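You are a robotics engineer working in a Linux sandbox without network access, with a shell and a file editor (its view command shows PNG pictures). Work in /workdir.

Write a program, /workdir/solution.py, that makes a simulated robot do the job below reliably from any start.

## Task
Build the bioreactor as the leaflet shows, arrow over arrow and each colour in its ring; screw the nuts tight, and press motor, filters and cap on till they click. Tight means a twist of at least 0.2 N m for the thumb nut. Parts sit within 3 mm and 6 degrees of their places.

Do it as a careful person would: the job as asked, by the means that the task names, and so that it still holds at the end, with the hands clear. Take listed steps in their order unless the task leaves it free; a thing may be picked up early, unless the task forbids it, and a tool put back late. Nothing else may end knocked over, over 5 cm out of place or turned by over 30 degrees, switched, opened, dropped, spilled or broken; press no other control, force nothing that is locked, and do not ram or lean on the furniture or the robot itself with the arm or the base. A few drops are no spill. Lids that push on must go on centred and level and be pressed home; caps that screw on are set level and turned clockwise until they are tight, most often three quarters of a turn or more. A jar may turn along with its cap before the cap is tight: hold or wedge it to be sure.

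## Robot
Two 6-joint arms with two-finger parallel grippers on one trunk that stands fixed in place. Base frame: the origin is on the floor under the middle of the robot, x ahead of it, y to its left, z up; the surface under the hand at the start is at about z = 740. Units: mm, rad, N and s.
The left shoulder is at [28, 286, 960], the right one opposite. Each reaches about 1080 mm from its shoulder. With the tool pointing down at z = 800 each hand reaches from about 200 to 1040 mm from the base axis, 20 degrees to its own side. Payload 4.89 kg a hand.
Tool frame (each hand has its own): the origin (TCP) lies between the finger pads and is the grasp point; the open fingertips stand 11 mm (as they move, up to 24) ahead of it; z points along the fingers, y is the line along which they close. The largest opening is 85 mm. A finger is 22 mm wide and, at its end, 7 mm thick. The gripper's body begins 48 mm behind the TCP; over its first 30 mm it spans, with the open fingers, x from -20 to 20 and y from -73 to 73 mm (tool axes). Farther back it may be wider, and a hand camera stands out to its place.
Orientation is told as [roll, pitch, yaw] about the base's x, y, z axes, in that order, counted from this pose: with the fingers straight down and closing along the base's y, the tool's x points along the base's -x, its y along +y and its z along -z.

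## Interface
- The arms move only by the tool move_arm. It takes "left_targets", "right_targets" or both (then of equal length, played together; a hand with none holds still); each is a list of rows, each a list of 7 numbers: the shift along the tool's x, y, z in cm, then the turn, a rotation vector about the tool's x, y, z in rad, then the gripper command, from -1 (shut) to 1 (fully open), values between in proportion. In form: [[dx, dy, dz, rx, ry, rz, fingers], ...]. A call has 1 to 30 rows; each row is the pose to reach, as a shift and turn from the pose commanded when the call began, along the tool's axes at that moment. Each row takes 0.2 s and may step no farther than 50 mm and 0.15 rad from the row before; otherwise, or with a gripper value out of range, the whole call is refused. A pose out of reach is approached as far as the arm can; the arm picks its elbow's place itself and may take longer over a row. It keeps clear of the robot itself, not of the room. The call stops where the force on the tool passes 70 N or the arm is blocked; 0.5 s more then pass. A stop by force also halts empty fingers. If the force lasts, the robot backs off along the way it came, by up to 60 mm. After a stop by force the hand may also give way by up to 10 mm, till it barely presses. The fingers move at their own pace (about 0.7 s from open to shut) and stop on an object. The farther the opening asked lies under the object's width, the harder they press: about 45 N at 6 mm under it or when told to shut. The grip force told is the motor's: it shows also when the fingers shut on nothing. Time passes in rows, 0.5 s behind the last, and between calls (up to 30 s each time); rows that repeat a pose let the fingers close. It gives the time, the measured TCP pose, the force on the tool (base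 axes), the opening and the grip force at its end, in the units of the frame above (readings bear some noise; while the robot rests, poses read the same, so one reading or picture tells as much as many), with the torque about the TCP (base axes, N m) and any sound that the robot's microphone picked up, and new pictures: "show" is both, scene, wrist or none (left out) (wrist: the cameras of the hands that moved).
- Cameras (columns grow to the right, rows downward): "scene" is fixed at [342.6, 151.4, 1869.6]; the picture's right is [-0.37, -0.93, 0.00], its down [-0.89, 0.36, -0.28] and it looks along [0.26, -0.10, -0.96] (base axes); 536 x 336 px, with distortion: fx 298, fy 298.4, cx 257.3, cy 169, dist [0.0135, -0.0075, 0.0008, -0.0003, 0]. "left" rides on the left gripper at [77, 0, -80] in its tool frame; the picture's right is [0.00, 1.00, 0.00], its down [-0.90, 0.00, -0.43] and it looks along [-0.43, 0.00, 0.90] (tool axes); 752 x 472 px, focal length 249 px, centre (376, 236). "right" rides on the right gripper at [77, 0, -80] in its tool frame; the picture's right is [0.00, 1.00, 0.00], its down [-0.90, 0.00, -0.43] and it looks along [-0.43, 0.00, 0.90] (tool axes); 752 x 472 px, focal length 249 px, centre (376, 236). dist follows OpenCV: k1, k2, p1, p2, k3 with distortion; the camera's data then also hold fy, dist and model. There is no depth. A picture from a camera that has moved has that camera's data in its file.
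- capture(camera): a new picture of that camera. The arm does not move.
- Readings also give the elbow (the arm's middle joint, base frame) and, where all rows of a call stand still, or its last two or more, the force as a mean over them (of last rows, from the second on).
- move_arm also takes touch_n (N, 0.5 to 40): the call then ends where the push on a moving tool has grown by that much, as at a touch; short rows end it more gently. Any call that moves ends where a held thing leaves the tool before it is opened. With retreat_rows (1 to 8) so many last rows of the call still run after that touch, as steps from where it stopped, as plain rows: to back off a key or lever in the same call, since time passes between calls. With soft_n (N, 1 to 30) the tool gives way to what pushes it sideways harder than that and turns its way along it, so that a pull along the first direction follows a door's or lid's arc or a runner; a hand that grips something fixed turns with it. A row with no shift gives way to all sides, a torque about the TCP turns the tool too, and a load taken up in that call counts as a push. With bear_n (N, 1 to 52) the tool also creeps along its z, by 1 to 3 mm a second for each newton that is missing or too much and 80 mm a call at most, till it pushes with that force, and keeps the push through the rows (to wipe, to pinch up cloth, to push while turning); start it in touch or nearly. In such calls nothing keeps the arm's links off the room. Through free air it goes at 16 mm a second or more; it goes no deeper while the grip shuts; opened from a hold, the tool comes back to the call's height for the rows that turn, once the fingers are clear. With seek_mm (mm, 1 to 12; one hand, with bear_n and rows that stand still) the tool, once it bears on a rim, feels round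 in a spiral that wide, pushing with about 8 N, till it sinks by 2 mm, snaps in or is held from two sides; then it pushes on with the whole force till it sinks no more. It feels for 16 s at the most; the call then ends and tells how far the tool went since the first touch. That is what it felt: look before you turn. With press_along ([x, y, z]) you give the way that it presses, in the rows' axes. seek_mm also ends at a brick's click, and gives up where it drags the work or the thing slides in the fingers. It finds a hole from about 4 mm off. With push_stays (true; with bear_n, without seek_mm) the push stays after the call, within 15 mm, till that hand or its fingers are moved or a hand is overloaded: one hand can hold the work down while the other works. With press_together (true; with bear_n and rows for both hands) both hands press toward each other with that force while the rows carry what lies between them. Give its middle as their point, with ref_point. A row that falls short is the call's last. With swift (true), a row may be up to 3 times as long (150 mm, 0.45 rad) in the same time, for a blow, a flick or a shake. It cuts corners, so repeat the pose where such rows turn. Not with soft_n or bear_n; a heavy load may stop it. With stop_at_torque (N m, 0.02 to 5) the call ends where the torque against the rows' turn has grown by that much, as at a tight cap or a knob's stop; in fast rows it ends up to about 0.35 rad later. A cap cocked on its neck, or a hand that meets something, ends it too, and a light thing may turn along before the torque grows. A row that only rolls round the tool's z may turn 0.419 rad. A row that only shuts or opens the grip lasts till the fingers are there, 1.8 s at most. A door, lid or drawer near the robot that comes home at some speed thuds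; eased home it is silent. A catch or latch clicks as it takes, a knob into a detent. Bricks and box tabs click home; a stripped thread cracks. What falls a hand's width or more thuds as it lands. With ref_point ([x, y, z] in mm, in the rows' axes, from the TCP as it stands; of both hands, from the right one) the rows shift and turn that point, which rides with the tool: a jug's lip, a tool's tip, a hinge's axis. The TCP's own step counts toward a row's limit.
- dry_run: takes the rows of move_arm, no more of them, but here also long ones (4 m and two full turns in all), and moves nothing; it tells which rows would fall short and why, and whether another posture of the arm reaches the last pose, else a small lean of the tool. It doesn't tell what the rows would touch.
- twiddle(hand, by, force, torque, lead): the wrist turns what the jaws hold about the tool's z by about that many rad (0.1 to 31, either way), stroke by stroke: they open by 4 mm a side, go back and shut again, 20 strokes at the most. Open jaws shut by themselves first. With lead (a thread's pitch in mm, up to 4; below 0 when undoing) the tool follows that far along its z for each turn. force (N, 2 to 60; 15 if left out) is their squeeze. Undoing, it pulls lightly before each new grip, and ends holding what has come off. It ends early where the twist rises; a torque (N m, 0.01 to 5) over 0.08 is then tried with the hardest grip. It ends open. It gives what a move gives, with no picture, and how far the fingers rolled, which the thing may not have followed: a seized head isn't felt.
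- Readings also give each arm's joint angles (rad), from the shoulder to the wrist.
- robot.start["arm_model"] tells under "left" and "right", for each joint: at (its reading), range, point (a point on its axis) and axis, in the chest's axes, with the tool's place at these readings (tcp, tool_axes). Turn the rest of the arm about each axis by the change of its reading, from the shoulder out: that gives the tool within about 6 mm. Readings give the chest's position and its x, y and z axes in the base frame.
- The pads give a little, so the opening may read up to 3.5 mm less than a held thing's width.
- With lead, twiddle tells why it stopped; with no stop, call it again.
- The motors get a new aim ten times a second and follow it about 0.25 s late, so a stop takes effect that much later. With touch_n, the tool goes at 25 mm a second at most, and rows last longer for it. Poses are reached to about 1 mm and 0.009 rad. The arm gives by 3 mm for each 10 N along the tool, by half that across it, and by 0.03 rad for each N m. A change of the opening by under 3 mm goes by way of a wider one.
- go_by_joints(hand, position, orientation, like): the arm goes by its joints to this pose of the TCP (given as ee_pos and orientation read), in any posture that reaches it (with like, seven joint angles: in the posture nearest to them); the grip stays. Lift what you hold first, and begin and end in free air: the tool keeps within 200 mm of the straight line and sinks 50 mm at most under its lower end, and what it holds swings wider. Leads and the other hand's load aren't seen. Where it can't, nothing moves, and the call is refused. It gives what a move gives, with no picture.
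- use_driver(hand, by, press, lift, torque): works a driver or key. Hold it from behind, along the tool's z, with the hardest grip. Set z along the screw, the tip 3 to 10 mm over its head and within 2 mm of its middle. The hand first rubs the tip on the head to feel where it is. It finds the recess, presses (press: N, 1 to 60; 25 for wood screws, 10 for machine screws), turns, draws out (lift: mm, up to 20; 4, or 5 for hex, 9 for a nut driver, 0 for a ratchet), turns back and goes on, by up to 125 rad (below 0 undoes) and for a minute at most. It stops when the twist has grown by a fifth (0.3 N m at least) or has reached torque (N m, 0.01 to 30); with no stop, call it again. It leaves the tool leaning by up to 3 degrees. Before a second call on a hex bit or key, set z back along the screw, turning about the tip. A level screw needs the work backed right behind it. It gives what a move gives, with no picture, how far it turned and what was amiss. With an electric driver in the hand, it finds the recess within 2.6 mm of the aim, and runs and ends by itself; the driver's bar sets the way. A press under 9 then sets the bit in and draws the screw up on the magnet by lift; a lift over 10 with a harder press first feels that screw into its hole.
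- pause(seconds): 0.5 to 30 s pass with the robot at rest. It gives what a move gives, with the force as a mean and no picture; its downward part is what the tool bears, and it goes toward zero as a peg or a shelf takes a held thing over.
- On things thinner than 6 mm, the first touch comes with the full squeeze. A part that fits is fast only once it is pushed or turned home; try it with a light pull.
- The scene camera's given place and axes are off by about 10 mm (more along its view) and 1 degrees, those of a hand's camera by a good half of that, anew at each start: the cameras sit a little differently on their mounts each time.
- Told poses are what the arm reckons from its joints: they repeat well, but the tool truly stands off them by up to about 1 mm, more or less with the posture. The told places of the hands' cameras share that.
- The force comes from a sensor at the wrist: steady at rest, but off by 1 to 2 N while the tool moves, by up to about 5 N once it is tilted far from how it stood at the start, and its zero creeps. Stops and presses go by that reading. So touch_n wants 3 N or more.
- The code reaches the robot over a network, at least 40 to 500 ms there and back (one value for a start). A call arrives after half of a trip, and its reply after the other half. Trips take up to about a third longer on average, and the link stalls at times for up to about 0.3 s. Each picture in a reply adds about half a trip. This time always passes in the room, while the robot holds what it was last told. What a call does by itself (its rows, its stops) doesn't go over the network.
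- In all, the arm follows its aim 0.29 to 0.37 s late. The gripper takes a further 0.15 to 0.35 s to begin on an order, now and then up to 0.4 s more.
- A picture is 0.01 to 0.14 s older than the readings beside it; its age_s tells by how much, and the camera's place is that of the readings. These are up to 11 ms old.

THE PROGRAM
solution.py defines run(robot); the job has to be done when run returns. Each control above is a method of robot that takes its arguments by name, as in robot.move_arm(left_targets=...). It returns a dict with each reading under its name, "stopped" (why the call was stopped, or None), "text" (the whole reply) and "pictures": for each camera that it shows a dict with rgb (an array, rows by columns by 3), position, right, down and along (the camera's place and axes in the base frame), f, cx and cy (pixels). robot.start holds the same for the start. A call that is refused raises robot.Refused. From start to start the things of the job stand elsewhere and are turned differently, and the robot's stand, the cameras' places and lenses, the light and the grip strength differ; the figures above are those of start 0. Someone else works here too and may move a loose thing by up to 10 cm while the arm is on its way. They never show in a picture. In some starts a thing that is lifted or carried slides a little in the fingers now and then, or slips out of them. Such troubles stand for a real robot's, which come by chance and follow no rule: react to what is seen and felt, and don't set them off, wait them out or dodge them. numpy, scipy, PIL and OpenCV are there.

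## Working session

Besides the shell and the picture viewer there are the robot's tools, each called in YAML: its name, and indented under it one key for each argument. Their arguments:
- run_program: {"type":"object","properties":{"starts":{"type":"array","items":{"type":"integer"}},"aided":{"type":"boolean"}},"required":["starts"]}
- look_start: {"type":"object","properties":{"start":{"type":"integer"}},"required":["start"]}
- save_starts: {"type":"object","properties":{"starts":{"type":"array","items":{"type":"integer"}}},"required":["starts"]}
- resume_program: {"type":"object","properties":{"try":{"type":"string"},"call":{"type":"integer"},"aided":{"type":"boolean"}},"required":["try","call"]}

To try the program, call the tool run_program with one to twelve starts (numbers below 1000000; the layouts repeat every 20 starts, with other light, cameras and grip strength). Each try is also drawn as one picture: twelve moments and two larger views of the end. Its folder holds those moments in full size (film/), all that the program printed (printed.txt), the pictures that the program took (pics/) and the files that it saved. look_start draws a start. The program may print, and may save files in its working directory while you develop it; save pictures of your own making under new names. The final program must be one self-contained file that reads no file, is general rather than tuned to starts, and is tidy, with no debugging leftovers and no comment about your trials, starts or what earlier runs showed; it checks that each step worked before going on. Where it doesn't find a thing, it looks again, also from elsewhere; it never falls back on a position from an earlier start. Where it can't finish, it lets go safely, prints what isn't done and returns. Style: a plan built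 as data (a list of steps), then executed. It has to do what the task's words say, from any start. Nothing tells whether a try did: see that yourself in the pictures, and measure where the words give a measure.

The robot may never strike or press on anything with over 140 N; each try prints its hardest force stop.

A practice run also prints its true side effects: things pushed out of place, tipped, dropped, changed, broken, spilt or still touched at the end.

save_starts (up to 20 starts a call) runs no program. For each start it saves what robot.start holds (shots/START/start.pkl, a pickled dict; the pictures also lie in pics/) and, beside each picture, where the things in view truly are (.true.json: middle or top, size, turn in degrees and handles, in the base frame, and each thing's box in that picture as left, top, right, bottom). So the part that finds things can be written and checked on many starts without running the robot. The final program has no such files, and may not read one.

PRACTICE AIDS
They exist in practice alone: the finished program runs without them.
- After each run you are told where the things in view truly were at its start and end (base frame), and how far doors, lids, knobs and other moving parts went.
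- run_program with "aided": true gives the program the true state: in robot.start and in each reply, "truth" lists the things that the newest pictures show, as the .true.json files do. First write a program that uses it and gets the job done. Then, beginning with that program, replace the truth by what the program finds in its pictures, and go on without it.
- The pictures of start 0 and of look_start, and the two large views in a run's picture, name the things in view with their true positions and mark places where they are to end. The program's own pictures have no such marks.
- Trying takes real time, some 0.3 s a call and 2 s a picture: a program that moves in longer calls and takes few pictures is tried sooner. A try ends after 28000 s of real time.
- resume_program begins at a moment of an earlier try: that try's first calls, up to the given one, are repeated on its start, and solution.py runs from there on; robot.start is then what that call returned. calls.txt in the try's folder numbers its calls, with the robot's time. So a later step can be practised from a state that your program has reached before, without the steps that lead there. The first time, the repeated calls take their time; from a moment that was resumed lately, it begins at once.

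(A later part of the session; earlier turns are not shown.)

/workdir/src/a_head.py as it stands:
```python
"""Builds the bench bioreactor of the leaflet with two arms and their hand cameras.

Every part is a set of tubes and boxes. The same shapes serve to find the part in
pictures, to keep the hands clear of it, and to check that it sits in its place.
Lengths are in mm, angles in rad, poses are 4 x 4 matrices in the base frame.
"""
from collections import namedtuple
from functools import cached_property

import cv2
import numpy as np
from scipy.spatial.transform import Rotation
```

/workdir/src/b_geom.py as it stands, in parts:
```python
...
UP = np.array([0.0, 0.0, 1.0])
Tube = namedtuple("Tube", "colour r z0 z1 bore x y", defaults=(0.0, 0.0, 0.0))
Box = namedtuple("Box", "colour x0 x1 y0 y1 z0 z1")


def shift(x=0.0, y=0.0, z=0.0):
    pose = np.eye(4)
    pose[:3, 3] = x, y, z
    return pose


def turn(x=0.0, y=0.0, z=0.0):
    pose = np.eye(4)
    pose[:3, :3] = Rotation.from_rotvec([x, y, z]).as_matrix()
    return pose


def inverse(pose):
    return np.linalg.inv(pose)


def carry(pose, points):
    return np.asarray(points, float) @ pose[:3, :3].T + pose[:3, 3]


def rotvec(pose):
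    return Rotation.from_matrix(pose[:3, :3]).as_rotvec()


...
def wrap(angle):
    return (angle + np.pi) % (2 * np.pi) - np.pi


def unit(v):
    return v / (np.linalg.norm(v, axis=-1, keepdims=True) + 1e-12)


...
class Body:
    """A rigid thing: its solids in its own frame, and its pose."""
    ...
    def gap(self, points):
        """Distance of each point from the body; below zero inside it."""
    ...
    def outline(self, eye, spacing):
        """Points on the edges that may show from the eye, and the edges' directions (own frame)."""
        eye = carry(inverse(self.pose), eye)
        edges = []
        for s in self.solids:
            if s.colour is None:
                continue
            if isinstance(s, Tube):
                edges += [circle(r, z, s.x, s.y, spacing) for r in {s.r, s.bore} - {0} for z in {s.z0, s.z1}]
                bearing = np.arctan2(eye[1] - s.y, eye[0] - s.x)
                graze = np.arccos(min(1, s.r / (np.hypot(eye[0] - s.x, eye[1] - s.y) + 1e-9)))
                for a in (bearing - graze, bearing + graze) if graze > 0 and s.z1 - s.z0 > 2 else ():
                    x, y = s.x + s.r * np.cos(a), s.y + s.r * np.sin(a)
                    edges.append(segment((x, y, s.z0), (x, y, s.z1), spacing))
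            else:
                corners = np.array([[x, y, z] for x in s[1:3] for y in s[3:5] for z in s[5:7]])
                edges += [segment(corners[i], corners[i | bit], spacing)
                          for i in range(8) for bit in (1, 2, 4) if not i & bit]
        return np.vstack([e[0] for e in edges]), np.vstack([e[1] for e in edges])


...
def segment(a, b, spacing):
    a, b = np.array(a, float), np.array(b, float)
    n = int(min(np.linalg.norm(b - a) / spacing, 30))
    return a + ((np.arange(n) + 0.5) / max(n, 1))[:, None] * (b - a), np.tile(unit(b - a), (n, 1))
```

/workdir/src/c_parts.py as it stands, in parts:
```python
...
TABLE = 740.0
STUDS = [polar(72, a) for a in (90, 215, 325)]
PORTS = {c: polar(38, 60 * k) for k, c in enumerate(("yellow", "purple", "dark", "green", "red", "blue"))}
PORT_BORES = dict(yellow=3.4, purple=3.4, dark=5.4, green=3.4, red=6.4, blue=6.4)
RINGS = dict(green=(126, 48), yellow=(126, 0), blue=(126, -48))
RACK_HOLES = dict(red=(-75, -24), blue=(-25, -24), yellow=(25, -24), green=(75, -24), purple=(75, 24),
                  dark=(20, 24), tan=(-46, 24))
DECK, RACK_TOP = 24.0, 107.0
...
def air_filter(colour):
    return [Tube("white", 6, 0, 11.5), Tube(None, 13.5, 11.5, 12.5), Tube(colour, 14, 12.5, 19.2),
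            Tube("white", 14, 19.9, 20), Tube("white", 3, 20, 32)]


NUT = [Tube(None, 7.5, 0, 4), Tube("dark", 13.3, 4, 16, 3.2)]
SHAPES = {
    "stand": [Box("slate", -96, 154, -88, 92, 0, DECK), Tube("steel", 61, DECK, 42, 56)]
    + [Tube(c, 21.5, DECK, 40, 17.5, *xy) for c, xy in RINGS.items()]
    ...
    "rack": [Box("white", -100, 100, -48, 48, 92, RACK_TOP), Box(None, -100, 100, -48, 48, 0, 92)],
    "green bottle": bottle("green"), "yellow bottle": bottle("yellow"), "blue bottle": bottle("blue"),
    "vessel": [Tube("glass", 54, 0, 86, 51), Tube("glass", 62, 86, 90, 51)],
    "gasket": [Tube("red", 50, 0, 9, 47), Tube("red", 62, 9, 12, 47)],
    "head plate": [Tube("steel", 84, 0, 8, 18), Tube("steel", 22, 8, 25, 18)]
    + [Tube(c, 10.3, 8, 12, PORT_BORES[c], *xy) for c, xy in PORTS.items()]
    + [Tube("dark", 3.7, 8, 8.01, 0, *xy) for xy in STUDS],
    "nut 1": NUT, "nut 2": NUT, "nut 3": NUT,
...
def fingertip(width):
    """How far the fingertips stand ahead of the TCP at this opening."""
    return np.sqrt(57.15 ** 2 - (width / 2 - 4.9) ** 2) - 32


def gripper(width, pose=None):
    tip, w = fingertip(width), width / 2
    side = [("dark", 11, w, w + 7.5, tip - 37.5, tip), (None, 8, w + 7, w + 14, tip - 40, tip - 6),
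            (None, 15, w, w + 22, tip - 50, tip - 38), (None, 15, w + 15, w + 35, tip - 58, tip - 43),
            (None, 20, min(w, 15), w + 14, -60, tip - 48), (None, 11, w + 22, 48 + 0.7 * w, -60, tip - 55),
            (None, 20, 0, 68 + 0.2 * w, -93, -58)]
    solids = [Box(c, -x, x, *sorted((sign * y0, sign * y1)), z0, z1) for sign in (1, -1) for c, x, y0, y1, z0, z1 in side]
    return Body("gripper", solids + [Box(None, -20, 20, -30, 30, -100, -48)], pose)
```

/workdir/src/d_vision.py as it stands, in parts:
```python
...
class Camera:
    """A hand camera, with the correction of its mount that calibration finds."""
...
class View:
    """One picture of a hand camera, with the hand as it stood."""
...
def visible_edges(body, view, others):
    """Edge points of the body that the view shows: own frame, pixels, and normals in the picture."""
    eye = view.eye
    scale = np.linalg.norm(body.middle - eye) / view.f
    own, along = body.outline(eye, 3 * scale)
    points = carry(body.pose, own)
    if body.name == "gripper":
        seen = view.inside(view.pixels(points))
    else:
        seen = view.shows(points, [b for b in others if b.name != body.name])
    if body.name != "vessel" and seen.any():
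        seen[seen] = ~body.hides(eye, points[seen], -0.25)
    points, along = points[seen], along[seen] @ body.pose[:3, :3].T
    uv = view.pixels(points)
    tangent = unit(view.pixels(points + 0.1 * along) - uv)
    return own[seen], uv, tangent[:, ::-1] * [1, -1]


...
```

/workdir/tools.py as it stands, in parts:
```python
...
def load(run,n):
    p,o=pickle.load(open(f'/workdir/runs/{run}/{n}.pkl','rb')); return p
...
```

View /workdir/tmp/a.png

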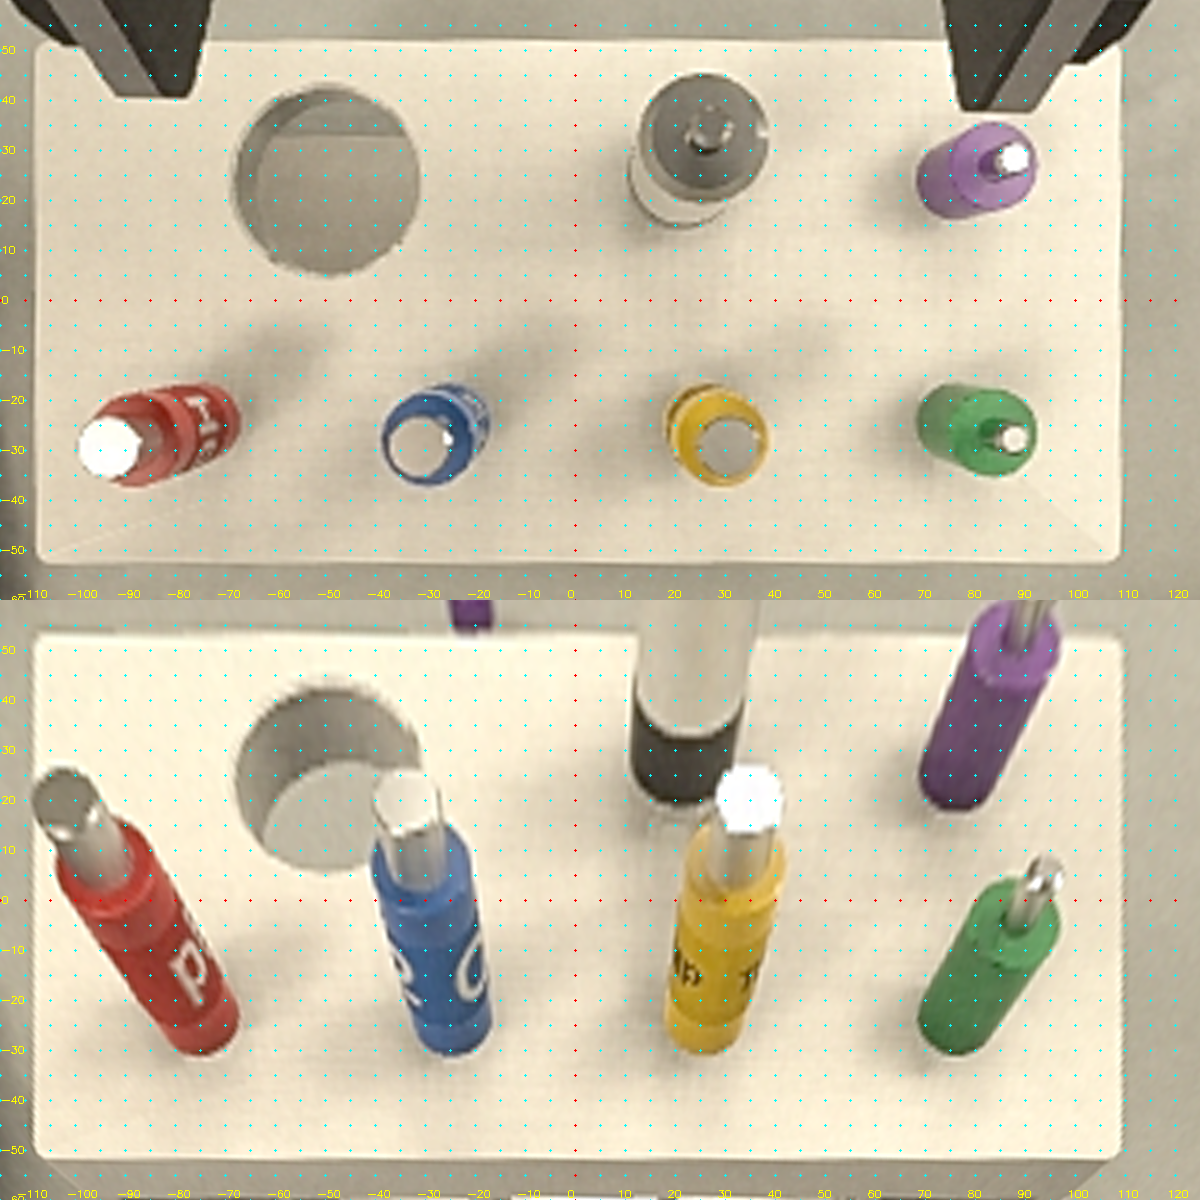

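View /workdir/tmp/b.png

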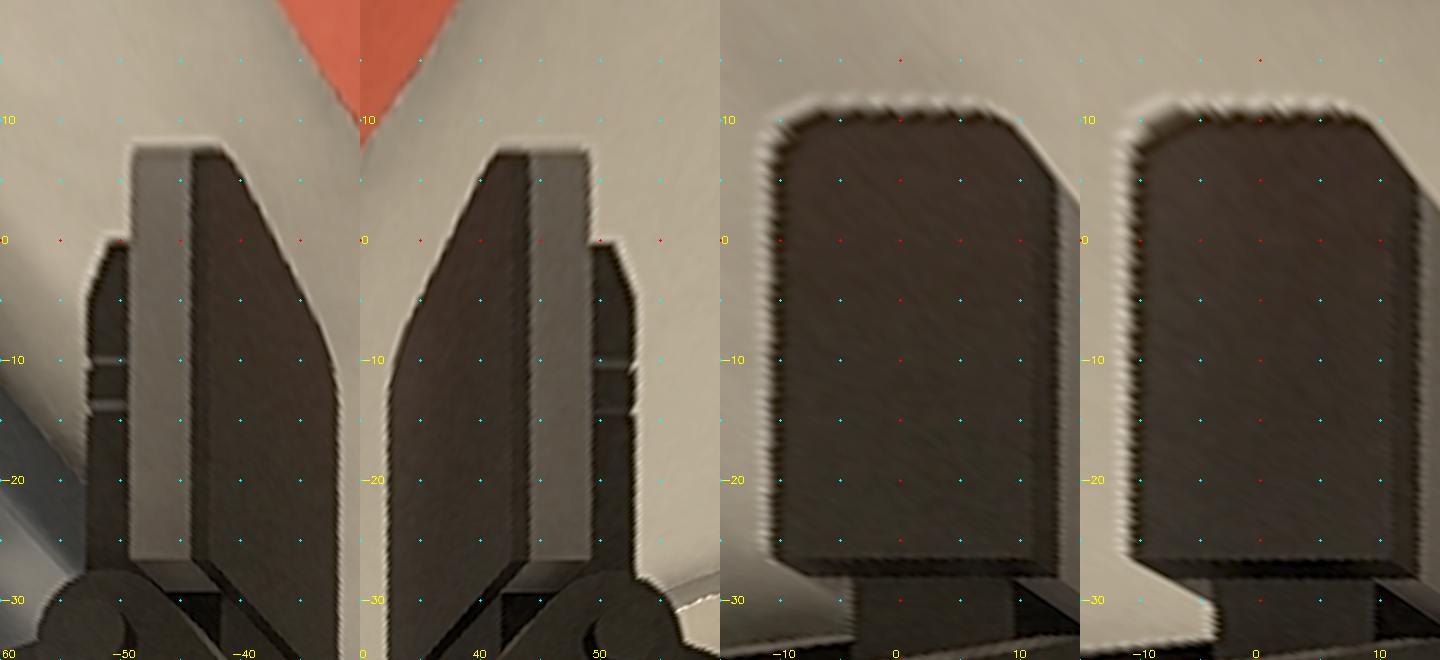

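```bash
cd /workdir; python3 - <<'E'
import re
s=open('src/b_geom.py').read()
s=s.replace('''Box = namedtuple("Box", "colour x0 x1 y0 y1 z0 z1")
''','''Box = namedtuple("Box", "colour x0 x1 y0 y1 z0 z1")
Line = namedtuple("Line", "colour a b")
''')
s=s.replace('''            else:
                corners = np.array([[x, y, z] for x in s[1:3]''','''            elif isinstance(s, Line):
                edges.append(segment(s.a, s.b, spacing))
            else:
                corners = np.array([[x, y, z] for x in s[1:3]''')
open('src/b_geom.py','w').write(s)
s=open('src/c_parts.py').read()
s=s.replace('''PORT_BORES = dict(yellow=3.4, purple=3.4, dark=5.4, green=3.4, red=6.4, blue=6.4)''','''PORT_BORES = dict(yellow=4.5, purple=4.5, dark=6.6, green=4.5, red=7.6, blue=7.6)''')
s=s.replace('tan=(-46, 24)','tan=(-50, 24)')
a=s.index('    "stand": ['); b=s.index('    "green bottle"')
s=s[:a]+'''    "stand": [Box("slate", -96, 154, -88, 92, 6, DECK), Tube("steel", 62, DECK, 42, 57.5)]
    + [Tube(c, 21.5, DECK, 38, 17.8, *xy) for c, xy in RINGS.items()]
    + [Tube("steel", r, z0, z1, 0, *xy) for xy in STUDS for r, z0, z1 in ((5, DECK, 116), (3, 116, 137))],
    "rack": [Box("white", -108.5, 108.5, -52.5, 52.5, 92, RACK_TOP), Box(None, -107, 107, -51, 51, 0, 92)],
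'''+s[b:]
s=s.replace('''[Tube("glass", 54, 0, 86, 51), Tube("glass", 62, 86, 90, 51)]''','''[Tube(None, 54.5, 0, 86, 52), Tube(None, 62, 86, 90, 52), Tube("glass", 62, 90, 90, 52),
               Tube("glass", 54.5, 0, 0)]''')
s=s.replace('Tube(c, 10.3, 8, 12,','Tube(c, 10.4, 8, 12,').replace('Tube("dark", 3.7, 8, 8.01','Tube("dark", 3.55, 8, 8').replace('Tube("dark", 13.3, 4, 16, 3.2)','Tube("dark", 13.3, 5, 16, 3.2)').replace('Tube(None, 7.5, 0, 4)','Tube(None, 7.5, 0, 5)').replace('Tube("white", 14, 19.9, 20)','Tube("white", 14, 20, 20)')
a=s.index('def gripper(')
s=s[:a]+'''def gripper(width, pose=None):
    """The fingers and their links in the tool frame, with the pads' clean edges as lines."""
    tip, w = fingertip(width), width / 2
    boxes = [(11, w, w + 7, tip - 37.5, tip), (8, w + 7, w + 14, tip - 40, tip - 6),
             (15, w, w + 22, tip - 50, tip - 38), (15, w + 15, w + 35, tip - 58, tip - 43),
             (20, min(w, 15), w + 14, -60, tip - 48), (11, w + 22, 48 + 0.7 * w, -60, tip - 55),
             (20, 0, 68 + 0.2 * w, -93, -58)]
    lines = [((x, y, tip - 36), (x, y, tip - 6)) for x, y in ((-11, w), (11, w + 1.45), (11, w + 6.65))]
    lines += [((-6, w, tip - 0.2), (6, w, tip - 0.2)), ((11, w + 2, tip - 37.5), (11, w + 6, tip - 37.5)),
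              ((11, w + 1, tip - 3.3), (11, w + 6, tip - 3.3))]
    solids = [Box(None, -20, 20, -30, 30, -100, -48)]
    for side in (1, -1):
        solids += [Box(None, -x, x, *sorted((side * y0, side * y1)), z0, z1) for x, y0, y1, z0, z1 in boxes]
        solids += [Line("dark", *(np.array(ends) * [1, side, 1])) for ends in lines]
    return Body("gripper", solids, pose)


'''
open('src/c_parts.py','w').write(s)
s=open('src/d_vision.py').read()
s=s.replace('''    if body.name != "vessel" and seen.any():''','''    if body.name not in ("vessel", "gripper") and seen.any():''')
open('src/d_vision.py','w').write(s)
E
python3 - <<'E'
import pickle
for s in range(20):
    d=pickle.load(open(f'/workdir/shots/{s}/start.pkl','rb')); print(d['chest position'],d['arm_model']['left']['point'][0],end='; ')
E
cat > src/f_hand.py <<'E'
# ----------------------------------------------------------------------------- the arms

DOWN = turn(y=np.pi)
OPEN = 85.0
HOUSING = Body("housing", [Box(None, 60, 100, -20, 20, -118, -82), Box(None, -58, -30, -20, 20, -124, -82),
                           Tube(None, 40, -190, -98)]).skin(14)


def tool_pose(place, yaw=0.0, pitch=0.0):
    """The tool pointing down, swung forward by pitch and then turned by yaw."""
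    return shift(*place) @ turn(z=yaw) @ turn(y=-pitch) @ DOWN


@lru_cache(maxsize=None)
def hand_skin(width):
    return np.vstack([gripper(width).skin(8), HOUSING])


Posture = namedtuple("Posture", "spare bearing roll joints")


class Hand:
    """One arm: what it can reach, and its moves."""

    def __init__(self, robot, name):
        self.robot, self.name = robot, name
        self.side = 1 if name == "left" else -1
        self.shoulder = np.array(robot.start["chest position"]) + robot.start["arm_model"][name]["point"][0]
        self.camera = Camera()
        self.reply = robot.start
        self.aim, self.opening = self.pose, OPEN

    def reading(self, key):
        return np.array(self.reply[f"{self.name}_{key}"], float)

    @property
    def pose(self):
        pose = shift(*self.reading("ee_pos"))
        pose[:3, :3] = Rotation.from_euler("xyz", self.reading("orientation")).as_matrix()
        return pose @ DOWN

    @property
    def width(self):
        return float(self.reading("gripper_width"))

    def posture(self, tool):
        """For a tool pose: the reach to spare, the arm's bearing, the wrist's roll, and points along the arm."""
        wrist = tool[:3, 3] - 242 * tool[:3, 2] - self.shoulder
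        bearing = np.arctan2(wrist[1], wrist[0]) + self.side * np.arcsin(min(1, 134 / np.hypot(*wrist[:2])))
        ahead, across = np.array([np.cos(bearing), np.sin(bearing), 0]), np.array([-np.sin(bearing), np.cos(bearing), 0])
        link = unit(np.cross(tool[:3, 2], across))
        end = wrist - 100 * link + 127 * self.side * across
        span = np.hypot(end @ ahead, end[2])
        rise = np.arctan2(end[2], end @ ahead) + np.arccos(np.clip((span ** 2 + 425 ** 2 - 392 ** 2) / (850 * span), -1, 1))
        elbow = 425 * (np.cos(rise) * ahead + np.sin(rise) * UP)
        roll = np.arctan2(np.cross(link, tool[:3, 0]) @ tool[:3, 2], -link @ tool[:3, 0])
        joints = [wrist, wrist - 50 * link, wrist - 100 * link, (wrist - 100 * link + end) / 2, *np.linspace(end, elbow, 7)]
        return Posture(min(816 - span, span - 190, 100 * (3.0 - abs(roll))), bearing, roll, np.array(joints) + self.shoulder)

    def clearance(self, tool, width, bodies):
        """The least distance of hand and arm from the bodies; the table counts for all but the fingertips."""
        skin, joints = carry(tool, hand_skin(round(width))), self.posture(tool).joints
        least = skin[:, 2].min() - TABLE + 8
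        for body in bodies:
            near = np.linalg.norm(skin - body.middle, axis=1) < body.radius + 25
            least = min(least, body.gap(joints).min() - 56, body.gap(skin[near]).min() if near.any() else least)
        return least

    def glide(self, start, goal):
        """A function that gives the poses from start (0) to goal (1), rolling the way that the wrist allows."""
        ends = []
        for tool in (start, goal):
            frame = tool @ DOWN
            yaw = np.arctan2(frame[1, 0] - frame[0, 1], frame[0, 0] + frame[1, 1])
            posture = self.posture(tool)
            guess = posture.bearing + posture.roll
            ends.append(np.r_[tool[:3, 3], guess + wrap(yaw - guess), rotvec(turn(z=-yaw) @ frame)])

        def between(share):
            v = ends[0] + share * (ends[1] - ends[0])
            return shift(*v[:3]) @ turn(z=v[3]) @ turn(*v[4:]) @ DOWN
        change = ends[1] - ends[0]
        return between, np.linalg.norm(change[:3]), abs(change[3]) + np.linalg.norm(change[4:])

    def path(self, goals, step):
        """Row poses through the goals; long legs start and end gently."""
        poses = [self.aim]
        for goal in goals:
            between, length, angle = self.glide(poses[-1], goal)
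            n = int(np.ceil(max(length / step, angle / 0.14, 1e-3)))
            paces = np.r_[0.35, np.ones(n - 1), 0.45, 0.2] if length > 30 and step > 10 else np.ones(n)
            poses += [between(share) for share in np.cumsum(paces) / paces.sum()]
        return poses[1:]

    def play(self, poses, **options):
        """Runs the row poses, in as many calls as they take. Gives the reason for a stop, or None."""
        while poses:
            rows = []
            for pose in poses[:30]:
                relative = inverse(self.aim) @ pose
                rows.append([*(relative[:3, 3] / 10), *rotvec(relative), self.opening / 42.5 - 1])
                if np.linalg.norm(rows[-1][3:6]) > 2.8:
                    break
            self.reply = self.robot.move_arm(**{self.name + "_targets": [[float(v) for v in row] for row in rows]}, **options)
            self.aim, poses = poses[len(rows) - 1], poses[len(rows):]
            if self.reply["stopped"] or "bear_n" in options or "soft_n" in options:
                self.aim = self.pose
            if self.reply["stopped"]:
                return self.reply["stopped"]
        return None

    def move(self, *goals, step=45, **options):
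        return self.play(self.path(goals, step), **options)

    def grip(self, opening):
        self.opening = float(np.clip(opening, 0, OPEN))
        self.play([self.aim])

    def view(self):
        picture = self.robot.capture(camera=self.name)["pictures"][self.name]
        return View(picture, self.camera, gripper(self.width, self.pose))


E
sed -i 's/from functools import cached_property/from functools import cached_property, lru_cache/' src/a_head.py
cat > devlog.py <<'E'
# ---- development wrapper (not part of the final program)
import pickle as _pk
class _Log:
    def __init__(s,r): s._r=r; s.start=r.start; s.Refused=r.Refused; s.n=0; s.t=0; s.f=open('calls.log','w')
    def __getattr__(s,name):
        fn=getattr(s._r,name)
        def call(**k):
            o=fn(**k); s.n+=1
            h=k.get('hand') or k.get('camera') or ('left' if 'left_targets' in k else 'right')
            opt={a:b for a,b in k.items() if not a.endswith('_targets')}
            rows=k.get(h+'_targets')
            line=f"#{s.n} {name} {h} {opt}"
            if rows: line+=f" n={len(rows)} last={[round(v,3) for v in rows[-1]]}"
            if h+'_ee_pos' in o:
                line+=f" -> t={o['time']} p={o[h+'_ee_pos']} o={o[h+'_orientation']} F={o[h+'_force']} T={o[h+'_torque']} w={o[h+'_gripper_width']} g={o[h+'_grip_force']}"
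                ex=[l for l in o['text'].split('\n') if not l.startswith(('left_','right_','time','chest','left joints','right joints','pictures'))]
                if o['stopped'] or ex: line+=f" STOP={o['stopped']} {ex}"
            s.f.write(line+'\n'); s.f.flush()
            return o
        return call
def note(*a):
    _LOG.f.write('   >> '+' '.join(str(x) for x in a)+'\n'); _LOG.f.flush()
_run=run
def run(robot):
    global _LOG
    np.set_printoptions(precision=2,suppress=True,linewidth=170)
    _LOG=_Log(robot); _run(_LOG)
E
cat > ex.py <<'E'
def grasp_pose(part,yaw,z,width,depth,side=0,pitch=0):
    return shift(*part)@shift(z=z)@turn(z=yaw)@shift(y=side)@turn(y=-pitch)@DOWN@shift(z=depth-fingertip(width))
def up(T,z): 
    T=T.copy(); T[2,3]=z; return T
def run(robot):
    L,R=Hand(robot,'left'),Hand(robot,'right')
    L.camera.mount=shift(0.86,-2.51,5.77)@turn(-.00791,.00675,-.00655)
    S=shift(679.3,-50.4,740)@turn(z=np.radians(12.1))
    sy=np.radians(12.1)
    def pick(h,T,w,zt,op=14):
        h.opening=min(85,w+op); h.move(up(h.aim,max(zt,h.aim[2,3])),up(T,zt),shift(z=25)@T); h.move(T,step=10); h.grip(0); h.move(up(T,zt),step=25)
    def put(h,T,zt,w,entry):
        h.move(up(T,zt),shift(z=entry+5)@T); h.view()
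        if not h.move(shift(z=entry-4)@T,step=1.5,touch_n=5):
            h.move(shift(z=-3)@T,step=2,touch_n=6)
        note('left',h.pose[:3,3]-T[:3,3])
        h.grip(w+8); h.move(up(h.aim,zt)); h.view()
    L.move(tool_pose([500,400,1050]))
    pick(R,grasp_pose([531.4,-232.9,740],0,66,24,5.5),24,980)
    put(R,grasp_pose(carry(S,[126,-48,24]),sy+np.pi/2,66,24,5.5),980,24,14)
    R.move(tool_pose([500,-500,1050]))
    pick(L,grasp_pose([558.4,380.8,740],0,88,10,14,57),10,1010)
    L.view()
    put(L,grasp_pose(carry(S,[0,0,24]),sy+np.radians(60),88,10,14,57),1010,10,18)
    pick(L,grasp_pose([583.2,165.2,740],0,10.5,15,3,54.5),15,940)
    L.view()
    put(L,grasp_pose(carry(S,[0,0,105+2]),sy+np.radians(60),10.5,15,3,54.5),940,15,7)
    T=grasp_pose([760.3,351.7,740],np.radians(-86.26+90),19,44,5.5)
    pick(L,T,44,950)
    L.view()
    put(L,grasp_pose(carry(S,[0,0,117]),sy+np.pi/2,19,44,5.5),950,44,20)
    pick(L,grasp_pose([508.8,10,740],0,10.5,27,5),27,950)
    T=grasp_pose(carry(S,[0,72,125]),0,10.5,27,5)
    L.move(up(T,950),shift(z=17)@T); L.view()
    L.move(shift(z=-1)@T,step=1,touch_n=4); note(L.pose[:3,3]-T[:3,3]); L.view()
    for k in range(3):
        L.reply=robot.twiddle(hand='left',by=12,force=15,torque=0.3,lead=1.0); L.aim=L.pose; note(L.pose[:3,3]-T[:3,3]); L.view()
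E
cat src/*.py ex.py devlog.py > solution.py
```

```text
[0.1, 0.1, 960.1] [60.0, 420.0, 0.0]; [-0.1, -0.2, 960.0] [60.0, 420.0, 0.0]; [0.1, 0.0, 960.1] [60.0, 420.0, 0.0]; [0.0, -0.1, 960.0] [60.0, 420.0, 0.0]; [-0.0, -0.1, 960.0] [60.0, 420.0, 0.0]; [-0.0, -0.0, 959.9] [60.0, 420.0, 0.0]; [0.1, 0.1, 960.0] [60.0, 420.0, 0.0]; [0.0, -0.1, 959.9] [60.0, 420.0, 0.0]; [0.1, -0.1, 959.9] [60.0, 420.0, 0.0]; [-0.1, -0.1, 960.0] [60.0, 420.0, 0.0]; [0.1, 0.2, 960.0] [60.0, 420.0, 0.0]; [-0.1, -0.1, 960.1] [60.0, 420.0, 0.0]; [0.1, -0.1, 959.9] [60.0, 420.0, 0.0]; [-0.2, 0.0, 960.0] [60.0, 420.0, 0.0]; [-0.1, 0.0, 959.9] [60.0, 420.0, 0.0]; [0.1, -0.0, 960.0] [60.0, 420.0, 0.0]; [-0.0, -0.1, 960.0] [60.0, 420.0, 0.0]; [0.1, 0.0, 960.1] [60.0, 420.0, 0.0]; [-0.0, 0.0, 960.0] [60.0, 420.0, 0.0]; [0.1, -0.1, 960.0] [60.0, 420.0, 0.0]; 
```

run_program:
  starts: [0]

```text
start 0: the program ran to its end; ended at 253 s after 62 calls; force stops 0; side effects: none; picture: runs/008_start0/film.png
truly, at the start (base frame, mm): bioreactor stand middle [707.0, -42.0, 809.0], turned 12.0 degrees; base bottle middle [532.0, -232.0, 776.0], turned 20.0 degrees; antifoam bottle middle [661.0, -438.0, 776.0], turned 104.0 degrees; glucose bottle middle [696.0, -542.0, 776.0], turned 49.0 degrees; culture vessel middle [558.0, 380.0, 785.0], turned 147.0 degrees; vessel gasket middle [582.0, 165.0, 746.0], turned -102.0 degrees; head plate middle [759.0, 352.0, 753.0], turned -86.0 degrees; acidity probe middle [760.0, -240.0, 827.0], turned -89.0 degrees; oxygen probe middle [761.0, -290.0, 827.0], turned -89.0 degrees; temperature probe middle [762.0, -340.0, 827.0], turned -89.0 degrees; gas sparger middle [763.0, -390.0, 820.0], turned -89.0 degrees; sampling pipe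 middle [811.0, -389.0, 826.0], turned -89.0 degrees; exhaust condenser middle [810.0, -334.0, 869.0], turned -89.0 degrees; stirrer shaft middle [498.0, -301.0, 804.0], turned 167.0 degrees; thumb nut middle [473.0, 236.0, 748.0], turned 176.0 degrees; thumb nut middle [488.0, -86.0, 748.0], turned -98.0 degrees
truly, at the end (base frame, mm): bioreactor stand middle [707.0, -42.0, 809.0], turned 12.0 degrees; base bottle middle [812.0, -71.0, 800.0], turned 122.0 degrees; antifoam bottle middle [661.0, -438.0, 776.0], turned 104.0 degrees; glucose bottle middle [696.0, -542.0, 776.0], turned 49.0 degrees; culture vessel middle [677.0, -50.0, 809.0], turned -140.0 degrees; vessel gasket middle [583.0, 167.0, 746.0], turned -100.0 degrees; head plate middle [678.0, -50.0, 869.0], turned 12.0 degrees; acidity probe middle [760.0, -240.0, 827.0], turned -89.0 degrees; oxygen probe middle [761.0, -290.0, 827.0], turned -89.0 degrees; temperature probe middle [762.0, -340.0, 827.0], turned -89.0 degrees; gas sparger middle [763.0, -390.0, 820.0], turned -89.0 degrees; sampling pipe middle [811.0, -389.0, 826.0], turned -89.0 degrees; exhaust condenser middle [810.0, -334.0, 869.0], turned -89.0 degrees; stirrer shaft middle [498.0, -301.0, 804.0], turned 167.0 degrees; thumb nut middle [473.0, 236.0, 748.0], turned 176.0 degrees; thumb nut middle [488.0, -86.0, 748.0], turned -98.0 degrees
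```

```bash
cd /workdir; cat runs/008_start0/calls.log | grep -v capture | cut -c1-520
```

```text
#1 move_arm left {} n=8 last=[3.47, 23.06, -0.19, 0.0, -0.0, 0.0, 1.0] -> t=2.3 p=[499.9, 400.1, 1049.7] o=[-0.002, 0.0, 0.0] F=[0.1, 0.4, 0.0] T=[-0.06, 0.02, 0.0] w=85.3 g=0.1
#2 move_arm right {} n=11 last=[8.46, 4.79, 21.069, -0.0, -0.0, -0.0, -0.106] -> t=5.8 p=[531.0, -232.9, 850.0] o=[0.0, 0.002, 0.0] F=[0.2, -0.2, 0.5] T=[0.01, 0.01, 0.02] w=38.1 g=0.1
#3 move_arm right {} n=3 last=[0.0, 0.0, 2.5, 0.0, 0.0, 0.0, -0.106] -> t=7.1 p=[531.4, -232.9, 825.1] o=[0.0, 0.0, 0.0] F=[0.1, -0.1, 0.4] T=[-0.02, 0.04, 0.02] w=38.1 g=0.1
#4 move_arm right {} n=1 last=[0.0, 0.0, 0.0, 0.0, 0.0, 0.0, -1.0] -> t=8.6 p=[531.4, -232.9, 825.3] o=[0.0, 0.0, 0.0] F=[0.2, 0.0, 0.5] T=[-0.04, 0.01, 0.02] w=24.8 g=45.1
#5 move_arm right {} n=9 last=[0.0, 0.0, -15.479, 0.0, -0.0, 0.0, -1.0] -> t=11.1 p=[531.0, -232.9, 980.1] o=[0.0, 0.0, 0.0] F=[0.2, 0.0, -0.8] T=[-0.03, 0.04, 0.01] w=24.8 g=44.4
#6 move_arm right {} n=20 last=[-28.116, 16.198, 11.179, -0.0, 0.0, -1.782, -1.0] -> t=15.9 p=[812.9, -71.0, 868.3] o=[0.0, -0.004, 1.785] F=[-0.1, -0.2, -0.3] T=[0.0, -0.04, 0.04] w=24.8 g=45.0
#8 move_arm right {'touch_n': 5} n=6 last=[0.0, 0.0, 0.9, 0.0, -0.0, 0.0, -1.0] -> t=17.9 p=[812.6, -70.7, 860.1] o=[0.003, -0.003, 1.786] F=[0.0, 0.2, 0.7] T=[-0.02, 0.14, 0.04] w=24.8 g=44.5
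#9 move_arm right {'touch_n': 6} n=7 last=[0.0, 0.0, 1.3, 0.0, -0.0, 0.0, -1.0] -> t=20.4 p=[812.3, -70.9, 849.2] o=[0.0, -0.004, 1.784] F=[0.3, 0.1, 1.0] T=[-0.02, 0.05, 0.02] w=24.8 g=44.3 STOP=stopped in row 7 (right hand): the force on the tool changed by as much as was asked; the commanded pose now lies on the row's line, as far along as the tool got ["stopped in row 7 (right hand): the force on the tool changed by as much as was asked; the commanded pose now lies on the row's line, as far along as the tool go
   >> left [-0.26  0.02 -0.01]
#10 move_arm right {} n=1 last=[0.0, 0.0, 0.0, -0.0, 0.0, 0.0, -0.247] -> t=21.7 p=[812.4, -70.9, 849.2] o=[0.002, -0.004, 1.784] F=[0.0, -0.2, 0.4] T=[0.01, 0.02, 0.03] w=32.4 g=0.1
#11 move_arm right {} n=5 last=[-0.052, 0.0, -13.08, -0.0, -0.0, 0.0, -0.247] -> t=23.4 p=[812.6, -70.7, 979.3] o=[0.0, -0.004, 1.784] F=[-0.1, -0.1, 0.0] T=[0.02, -0.01, 0.02] w=32.4 g=0.1
#13 move_arm right {} n=15 last=[35.302, 39.602, -7.141, 0.004, 0.003, 1.784, -0.247] -> t=27.2 p=[498.7, -498.7, 1051.3] o=[-0.002, -0.005, 0.002] F=[0.4, 0.2, -0.2] T=[-0.02, 0.08, 0.03] w=32.4 g=0.0
#14 move_arm left {} n=11 last=[-5.84, 3.78, 18.585, 0.0, 0.0, 0.0, -0.435] -> t=30.9 p=[558.6, 437.5, 863.9] o=[0.0, 0.0, 0.0] F=[-0.1, 0.8, 0.9] T=[-0.12, 0.0, -0.01] w=24.0 g=0.0
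#15 move_arm left {} n=3 last=[0.0, 0.0, 2.5, 0.0, 0.0, 0.0, -0.435] -> t=32.2 p=[558.8, 437.3, 839.2] o=[0.0, 0.0, 0.0] F=[-0.2, -0.2, 0.2] T=[0.02, -0.02, 0.02] w=24.0 g=0.1
#16 move_arm left {} n=1 last=[0.0, 0.0, 0.0, 0.0, 0.0, 0.0, -1.0] -> t=33.8 p=[558.9, 437.3, 839.2] o=[-0.004, -0.002, -0.002] F=[0.3, -0.5, 0.1] T=[-0.05, -0.01, -0.02] w=11.1 g=45.3
#17 move_arm left {} n=9 last=[0.0, 0.0, -17.085, 0.0, -0.0, 0.0, -1.0] -> t=36.3 p=[558.2, 437.7, 1009.9] o=[0.005, 0.0, 0.0] F=[-0.3, -0.1, -4.4] T=[0.21, -0.04, -0.02] w=11.1 g=44.8
#19 move_arm left {} n=18 last=[-6.666, -47.068, 12.385, -0.0, 0.0, -1.258, -1.0] -> t=40.7 p=[625.1, -33.0, 886.1] o=[0.004, 0.005, 1.257] F=[0.1, 0.7, -3.3] T=[-0.04, 0.2, 0.0] w=11.1 g=45.1
#21 move_arm left {'touch_n': 5} n=6 last=[0.0, 0.0, 0.9, -0.0, -0.0, 0.0, -1.0] -> t=42.8 p=[625.9, -32.5, 878.7] o=[-0.005, 0.003, 1.26] F=[1.2, 1.5, -0.4] T=[-0.08, -0.19, 0.11] w=11.1 g=44.9
#22 move_arm left {'touch_n': 6} n=9 last=[0.0, 0.0, 1.7, -0.0, -0.0, 0.0, -1.0] -> t=45.6 p=[625.3, -33.1, 863.5] o=[-0.014, 0.004, 1.26] F=[-0.7, 0.3, -0.6] T=[-0.1, -0.22, -0.01] w=11.1 g=44.6 STOP=stopped in row 9 (left hand): the force on the tool changed by as much as was asked; the commanded pose now lies on the row's line, as far along as the tool got ["stopped in row 9 (left hand): the force on the tool changed by as much as was asked; the commanded pose now lies on the row's line, as far along as the tool
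   >> left [ 0.24 -0.22  0.35]
#23 move_arm left {} n=1 last=[0.0, 0.0, 0.0, -0.0, -0.0, 0.0, -0.576] -> t=47.4 p=[625.5, -33.3, 862.9] o=[0.0, 0.004, 1.26] F=[0.3, 0.7, -0.2] T=[-0.09, 0.06, 0.01] w=17.6 g=0.1
#24 move_arm left {} n=6 last=[0.059, -0.205, -14.648, 0.0, -0.0, 0.0, -0.576] -> t=49.3 p=[626.8, -33.8, 1010.0] o=[0.0, 0.004, 1.26] F=[0.3, -0.3, -0.1] T=[0.05, 0.03, -0.03] w=17.6 g=0.0
#26 move_arm left {} n=19 last=[-22.866, 12.034, 20.983, -0.015, 0.005, 1.26, -0.318] -> t=54.3 p=[582.8, 220.1, 799.8] o=[0.007, 0.011, 0.0] F=[-0.1, 0.8, -0.2] T=[-0.11, 0.0, 0.0] w=28.9 g=0.1
#27 move_arm left {} n=3 last=[0.0, 0.0, 2.5, 0.0, 0.0, 0.0, -0.318] -> t=55.6 p=[582.8, 220.2, 774.8] o=[0.007, 0.011, 0.0] F=[-0.4, 0.9, 0.1] T=[-0.13, -0.07, -0.01] w=28.9 g=0.1
#28 move_arm left {} n=1 last=[0.0, 0.0, 0.0, 0.0, 0.0, 0.0, -1.0] -> t=57.1 p=[582.8, 220.1, 775.3] o=[0.007, 0.011, 0.0] F=[0.5, -0.5, 1.6] T=[-0.04, 0.06, 0.01] w=0.0 g=34.8
#29 move_arm left {} n=9 last=[-0.0, 0.0, -16.741, 0.0, -0.0, 0.0, -1.0] -> t=58.2 p=[582.6, 220.5, 780.3] o=[0.007, 0.012, 0.0] F=[-0.4, 0.9, -0.1] T=[-0.14, -0.05, 0.0] w=0.0 g=36.5 STOP=stopped in row 3 (left hand): the held thing left the tool; the commanded pose is now the measured one ['stopped in row 3 (left hand): the held thing left the tool; the commanded pose is now the measured one']
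#31 move_arm left {} n=16 last=[-4.35, -25.336, -11.36, 0.014, -0.006, -1.258, -1.0] -> t=62.2 p=[627.5, -33.8, 892.0] o=[0.0, 0.004, 1.26] F=[0.4, 0.4, 0.0] T=[-0.05, 0.06, 0.02] w=0.0 g=36.1
#33 move_arm left {'touch_n': 5} n=6 last=[0.0, 0.0, 0.9, -0.0, -0.0, 0.0, -1.0] -> t=64.3 p=[627.5, -33.8, 882.8] o=[0.002, 0.002, 1.26] F=[0.2, 0.2, 0.2] T=[-0.03, 0.02, 0.0] w=0.0 g=36.4
#34 move_arm left {'touch_n': 6} n=3 last=[-0.0, 0.0, 0.6, -0.0, -0.0, 0.0, -1.0] -> t=65.6 p=[627.8, -33.9, 877.7] o=[0.0, 0.002, 1.26] F=[-0.5, -0.1, 1.8] T=[0.03, -0.07, 0.02] w=0.0 g=36.2
   >> left [ 0.36 -0.25 -1.89]
#35 move_arm left {} n=1 last=[-0.0, 0.0, 0.0, -0.0, -0.0, 0.0, -0.459] -> t=67.1 p=[627.7, -34.0, 876.7] o=[0.0, 0.002, 1.26] F=[-0.2, 0.5, -0.3] T=[-0.06, -0.02, -0.01] w=22.7 g=0.1
#36 move_arm left {} n=4 last=[-0.0, 0.0, -6.341, 0.0, -0.0, 0.0, -0.459] -> t=68.6 p=[627.3, -33.6, 940.1] o=[0.0, 0.002, 1.26] F=[-0.5, 0.0, 0.0] T=[-0.01, -0.08, -0.01] w=22.7 g=0.0
#38 move_arm left {} n=19 last=[-40.753, -0.799, 13.897, 0.0, 0.0, 1.193, 0.365] -> t=73.2 p=[760.3, 351.1, 801.7] o=[0.004, -0.002, 0.067] F=[0.1, -0.2, -0.4] T=[0.02, 0.01, 0.01] w=58.1 g=0.1
#39 move_arm left {} n=3 last=[0.0, 0.0, 2.5, -0.0, -0.0, -0.0, 0.365] -> t=74.5 p=[760.3, 351.1, 776.6] o=[0.002, -0.002, 0.067] F=[-0.9, -0.3, 0.8] T=[0.03, -0.12, 0.0] w=58.1 g=0.1
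#40 move_arm left {} n=1 last=[0.0, 0.0, 0.0, -0.0, -0.0, -0.0, -1.0] -> t=76.7 p=[760.3, 351.3, 776.9] o=[0.002, -0.002, 0.065] F=[0.1, -0.9, 0.2] T=[0.25, 0.09, -0.01] w=44.0 g=44.8
#41 move_arm left {} n=9 last=[0.0, 0.0, -17.397, -0.0, -0.0, -0.0, -1.0] -> t=79.2 p=[760.1, 351.5, 950.6] o=[0.004, -0.002, 0.067] F=[-0.2, 0.2, -5.6] T=[-0.04, -0.05, -0.05] w=44.0 g=44.4
#43 move_arm left {} n=18 last=[10.706, -39.596, 3.197, -0.0, -0.0, -1.717, -1.0] -> t=83.7 p=[679.3, -51.1, 918.2] o=[-0.002, 0.0, 1.778] F=[-0.6, 0.0, -4.2] T=[0.01, -0.08, 0.0] w=44.0 g=44.3
#45 move_arm left {'touch_n': 5} n=6 last=[0.0, 0.0, 0.9, 0.0, 0.0, 0.0, -1.0] -> t=85.6 p=[679.3, -51.2, 913.7] o=[-0.004, -0.002, 1.778] F=[-1.2, 0.7, -1.9] T=[-0.07, -0.14, 0.01] w=44.0 g=44.2 STOP=stopped in row 6 (left hand): the force on the tool changed by as much as was asked; the commanded pose now lies on the row's line, as far along as the tool got ["stopped in row 6 (left hand): the force on the tool changed by as much as was asked; the commanded pose now lies on the row's line, as far along as the tool
   >> left [ 0.   -0.8  20.67]
#46 move_arm left {} n=1 last=[0.0, 0.0, 0.0, 0.0, -0.0, 0.0, 0.224] -> t=86.9 p=[679.3, -51.3, 913.7] o=[-0.004, 0.0, 1.778] F=[-1.1, 0.3, 0.9] T=[-0.06, -0.16, 0.0] w=52.4 g=0.0
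#47 move_arm left {} n=3 last=[-0.007, -0.015, -3.63, -0.0, -0.0, 0.0, 0.224] -> t=88.3 p=[679.1, -51.2, 949.9] o=[-0.004, -0.002, 1.778] F=[0.0, 0.1, -0.4] T=[-0.01, 0.0, -0.02] w=52.4 g=0.2
#49 move_arm left {} n=22 last=[-9.466, 15.488, 15.457, -0.001, 0.005, 1.778, -0.035] -> t=93.9 p=[508.4, 9.5, 795.9] o=[-0.003, 0.003, 0.003] F=[0.2, 0.6, 0.5] T=[-0.1, 0.02, 0.0] w=41.6 g=0.0
#50 move_arm left {} n=3 last=[0.0, 0.0, 2.5, 0.0, 0.0, 0.0, -0.035] -> t=95.2 p=[508.3, 9.5, 769.9] o=[-0.003, 0.003, 0.003] F=[-0.1, -0.1, 0.3] T=[0.01, -0.01, 0.0] w=41.6 g=0.0
#51 move_arm left {} n=1 last=[0.0, 0.0, 0.0, 0.0, 0.0, 0.0, -1.0] -> t=96.5 p=[508.3, 9.5, 770.3] o=[-0.003, 0.003, 0.003] F=[0.3, 0.8, 0.4] T=[-0.12, 0.05, 0.01] w=26.7 g=44.3
#52 move_arm left {} n=10 last=[-0.0, 0.0, -18.0, 0.0, 0.0, 0.0, -1.0] -> t=99.2 p=[508.4, 9.5, 950.5] o=[-0.003, 0.003, 0.003] F=[0.1, -0.3, -1.0] T=[0.04, 0.01, -0.02] w=26.7 g=44.8
#53 move_arm left {} n=9 last=[-15.541, 1.0, 3.8, 0.0, 0.0, 0.0, -1.0] -> t=101.8 p=[663.7, 20.5, 912.3] o=[-0.003, 0.003, 0.003] F=[-0.5, 0.1, -0.1] T=[-0.03, -0.07, 0.01] w=26.7 g=45.3
#55 move_arm left {'touch_n': 4} n=18 last=[0.0, 0.0, 1.8, 0.0, 0.0, 0.0, -1.0] -> t=105.0 p=[663.3, 20.7, 901.1] o=[-0.002, 0.003, 0.003] F=[0.1, 0.3, 1.1] T=[-0.04, 0.05, 0.02] w=26.7 g=44.9 STOP=stopped in row 13 (left hand): the force on the tool changed by as much as was asked; the commanded pose now lies on the row's line, as far along as the tool got ["stopped in row 13 (left hand): the force on the tool changed by as much as was asked; the commanded pose now lies on the row's line, as far along as the tool 
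   >> [-0.91  0.7   6.1 ]
#57 twiddle left {'hand': 'left', 'by': 12, 'force': 15, 'torque': 0.3, 'lead': 1.0} -> t=148.4 p=[663.4, 20.4, 899.4] o=[-0.007, 0.0, -2.569] F=[-1.2, 0.0, -0.1] T=[0.01, -0.17, -0.01] w=40.5 g=0.1 STOP=None ['fingers rolled: 12.008', 'strokes: 5']
   >> [-0.81  0.4   4.4 ]
#59 twiddle left {'hand': 'left', 'by': 12, 'force': 15, 'torque': 0.3, 'lead': 1.0} -> t=200.8 p=[663.3, 20.3, 898.7] o=[0.007, 0.007, -2.002] F=[-0.1, -0.4, -0.4] T=[0.06, 0.0, -0.01] w=40.5 g=0.0 STOP=None ['fingers rolled: 12.008', 'strokes: 5']
   >> [-0.91  0.3   3.7 ]
#61 twiddle left {'hand': 'left', 'by': 12, 'force': 15, 'torque': 0.3, 'lead': 1.0} -> t=252.5 p=[662.9, 20.0, 897.3] o=[0.019, 0.005, -1.435] F=[0.1, 0.1, 0.4] T=[-0.01, 0.02, -0.01] w=40.0 g=0.0 STOP=None ['fingers rolled: 12.008', 'strokes: 5']
   >> [-1.31 -0.    2.3 ]
```

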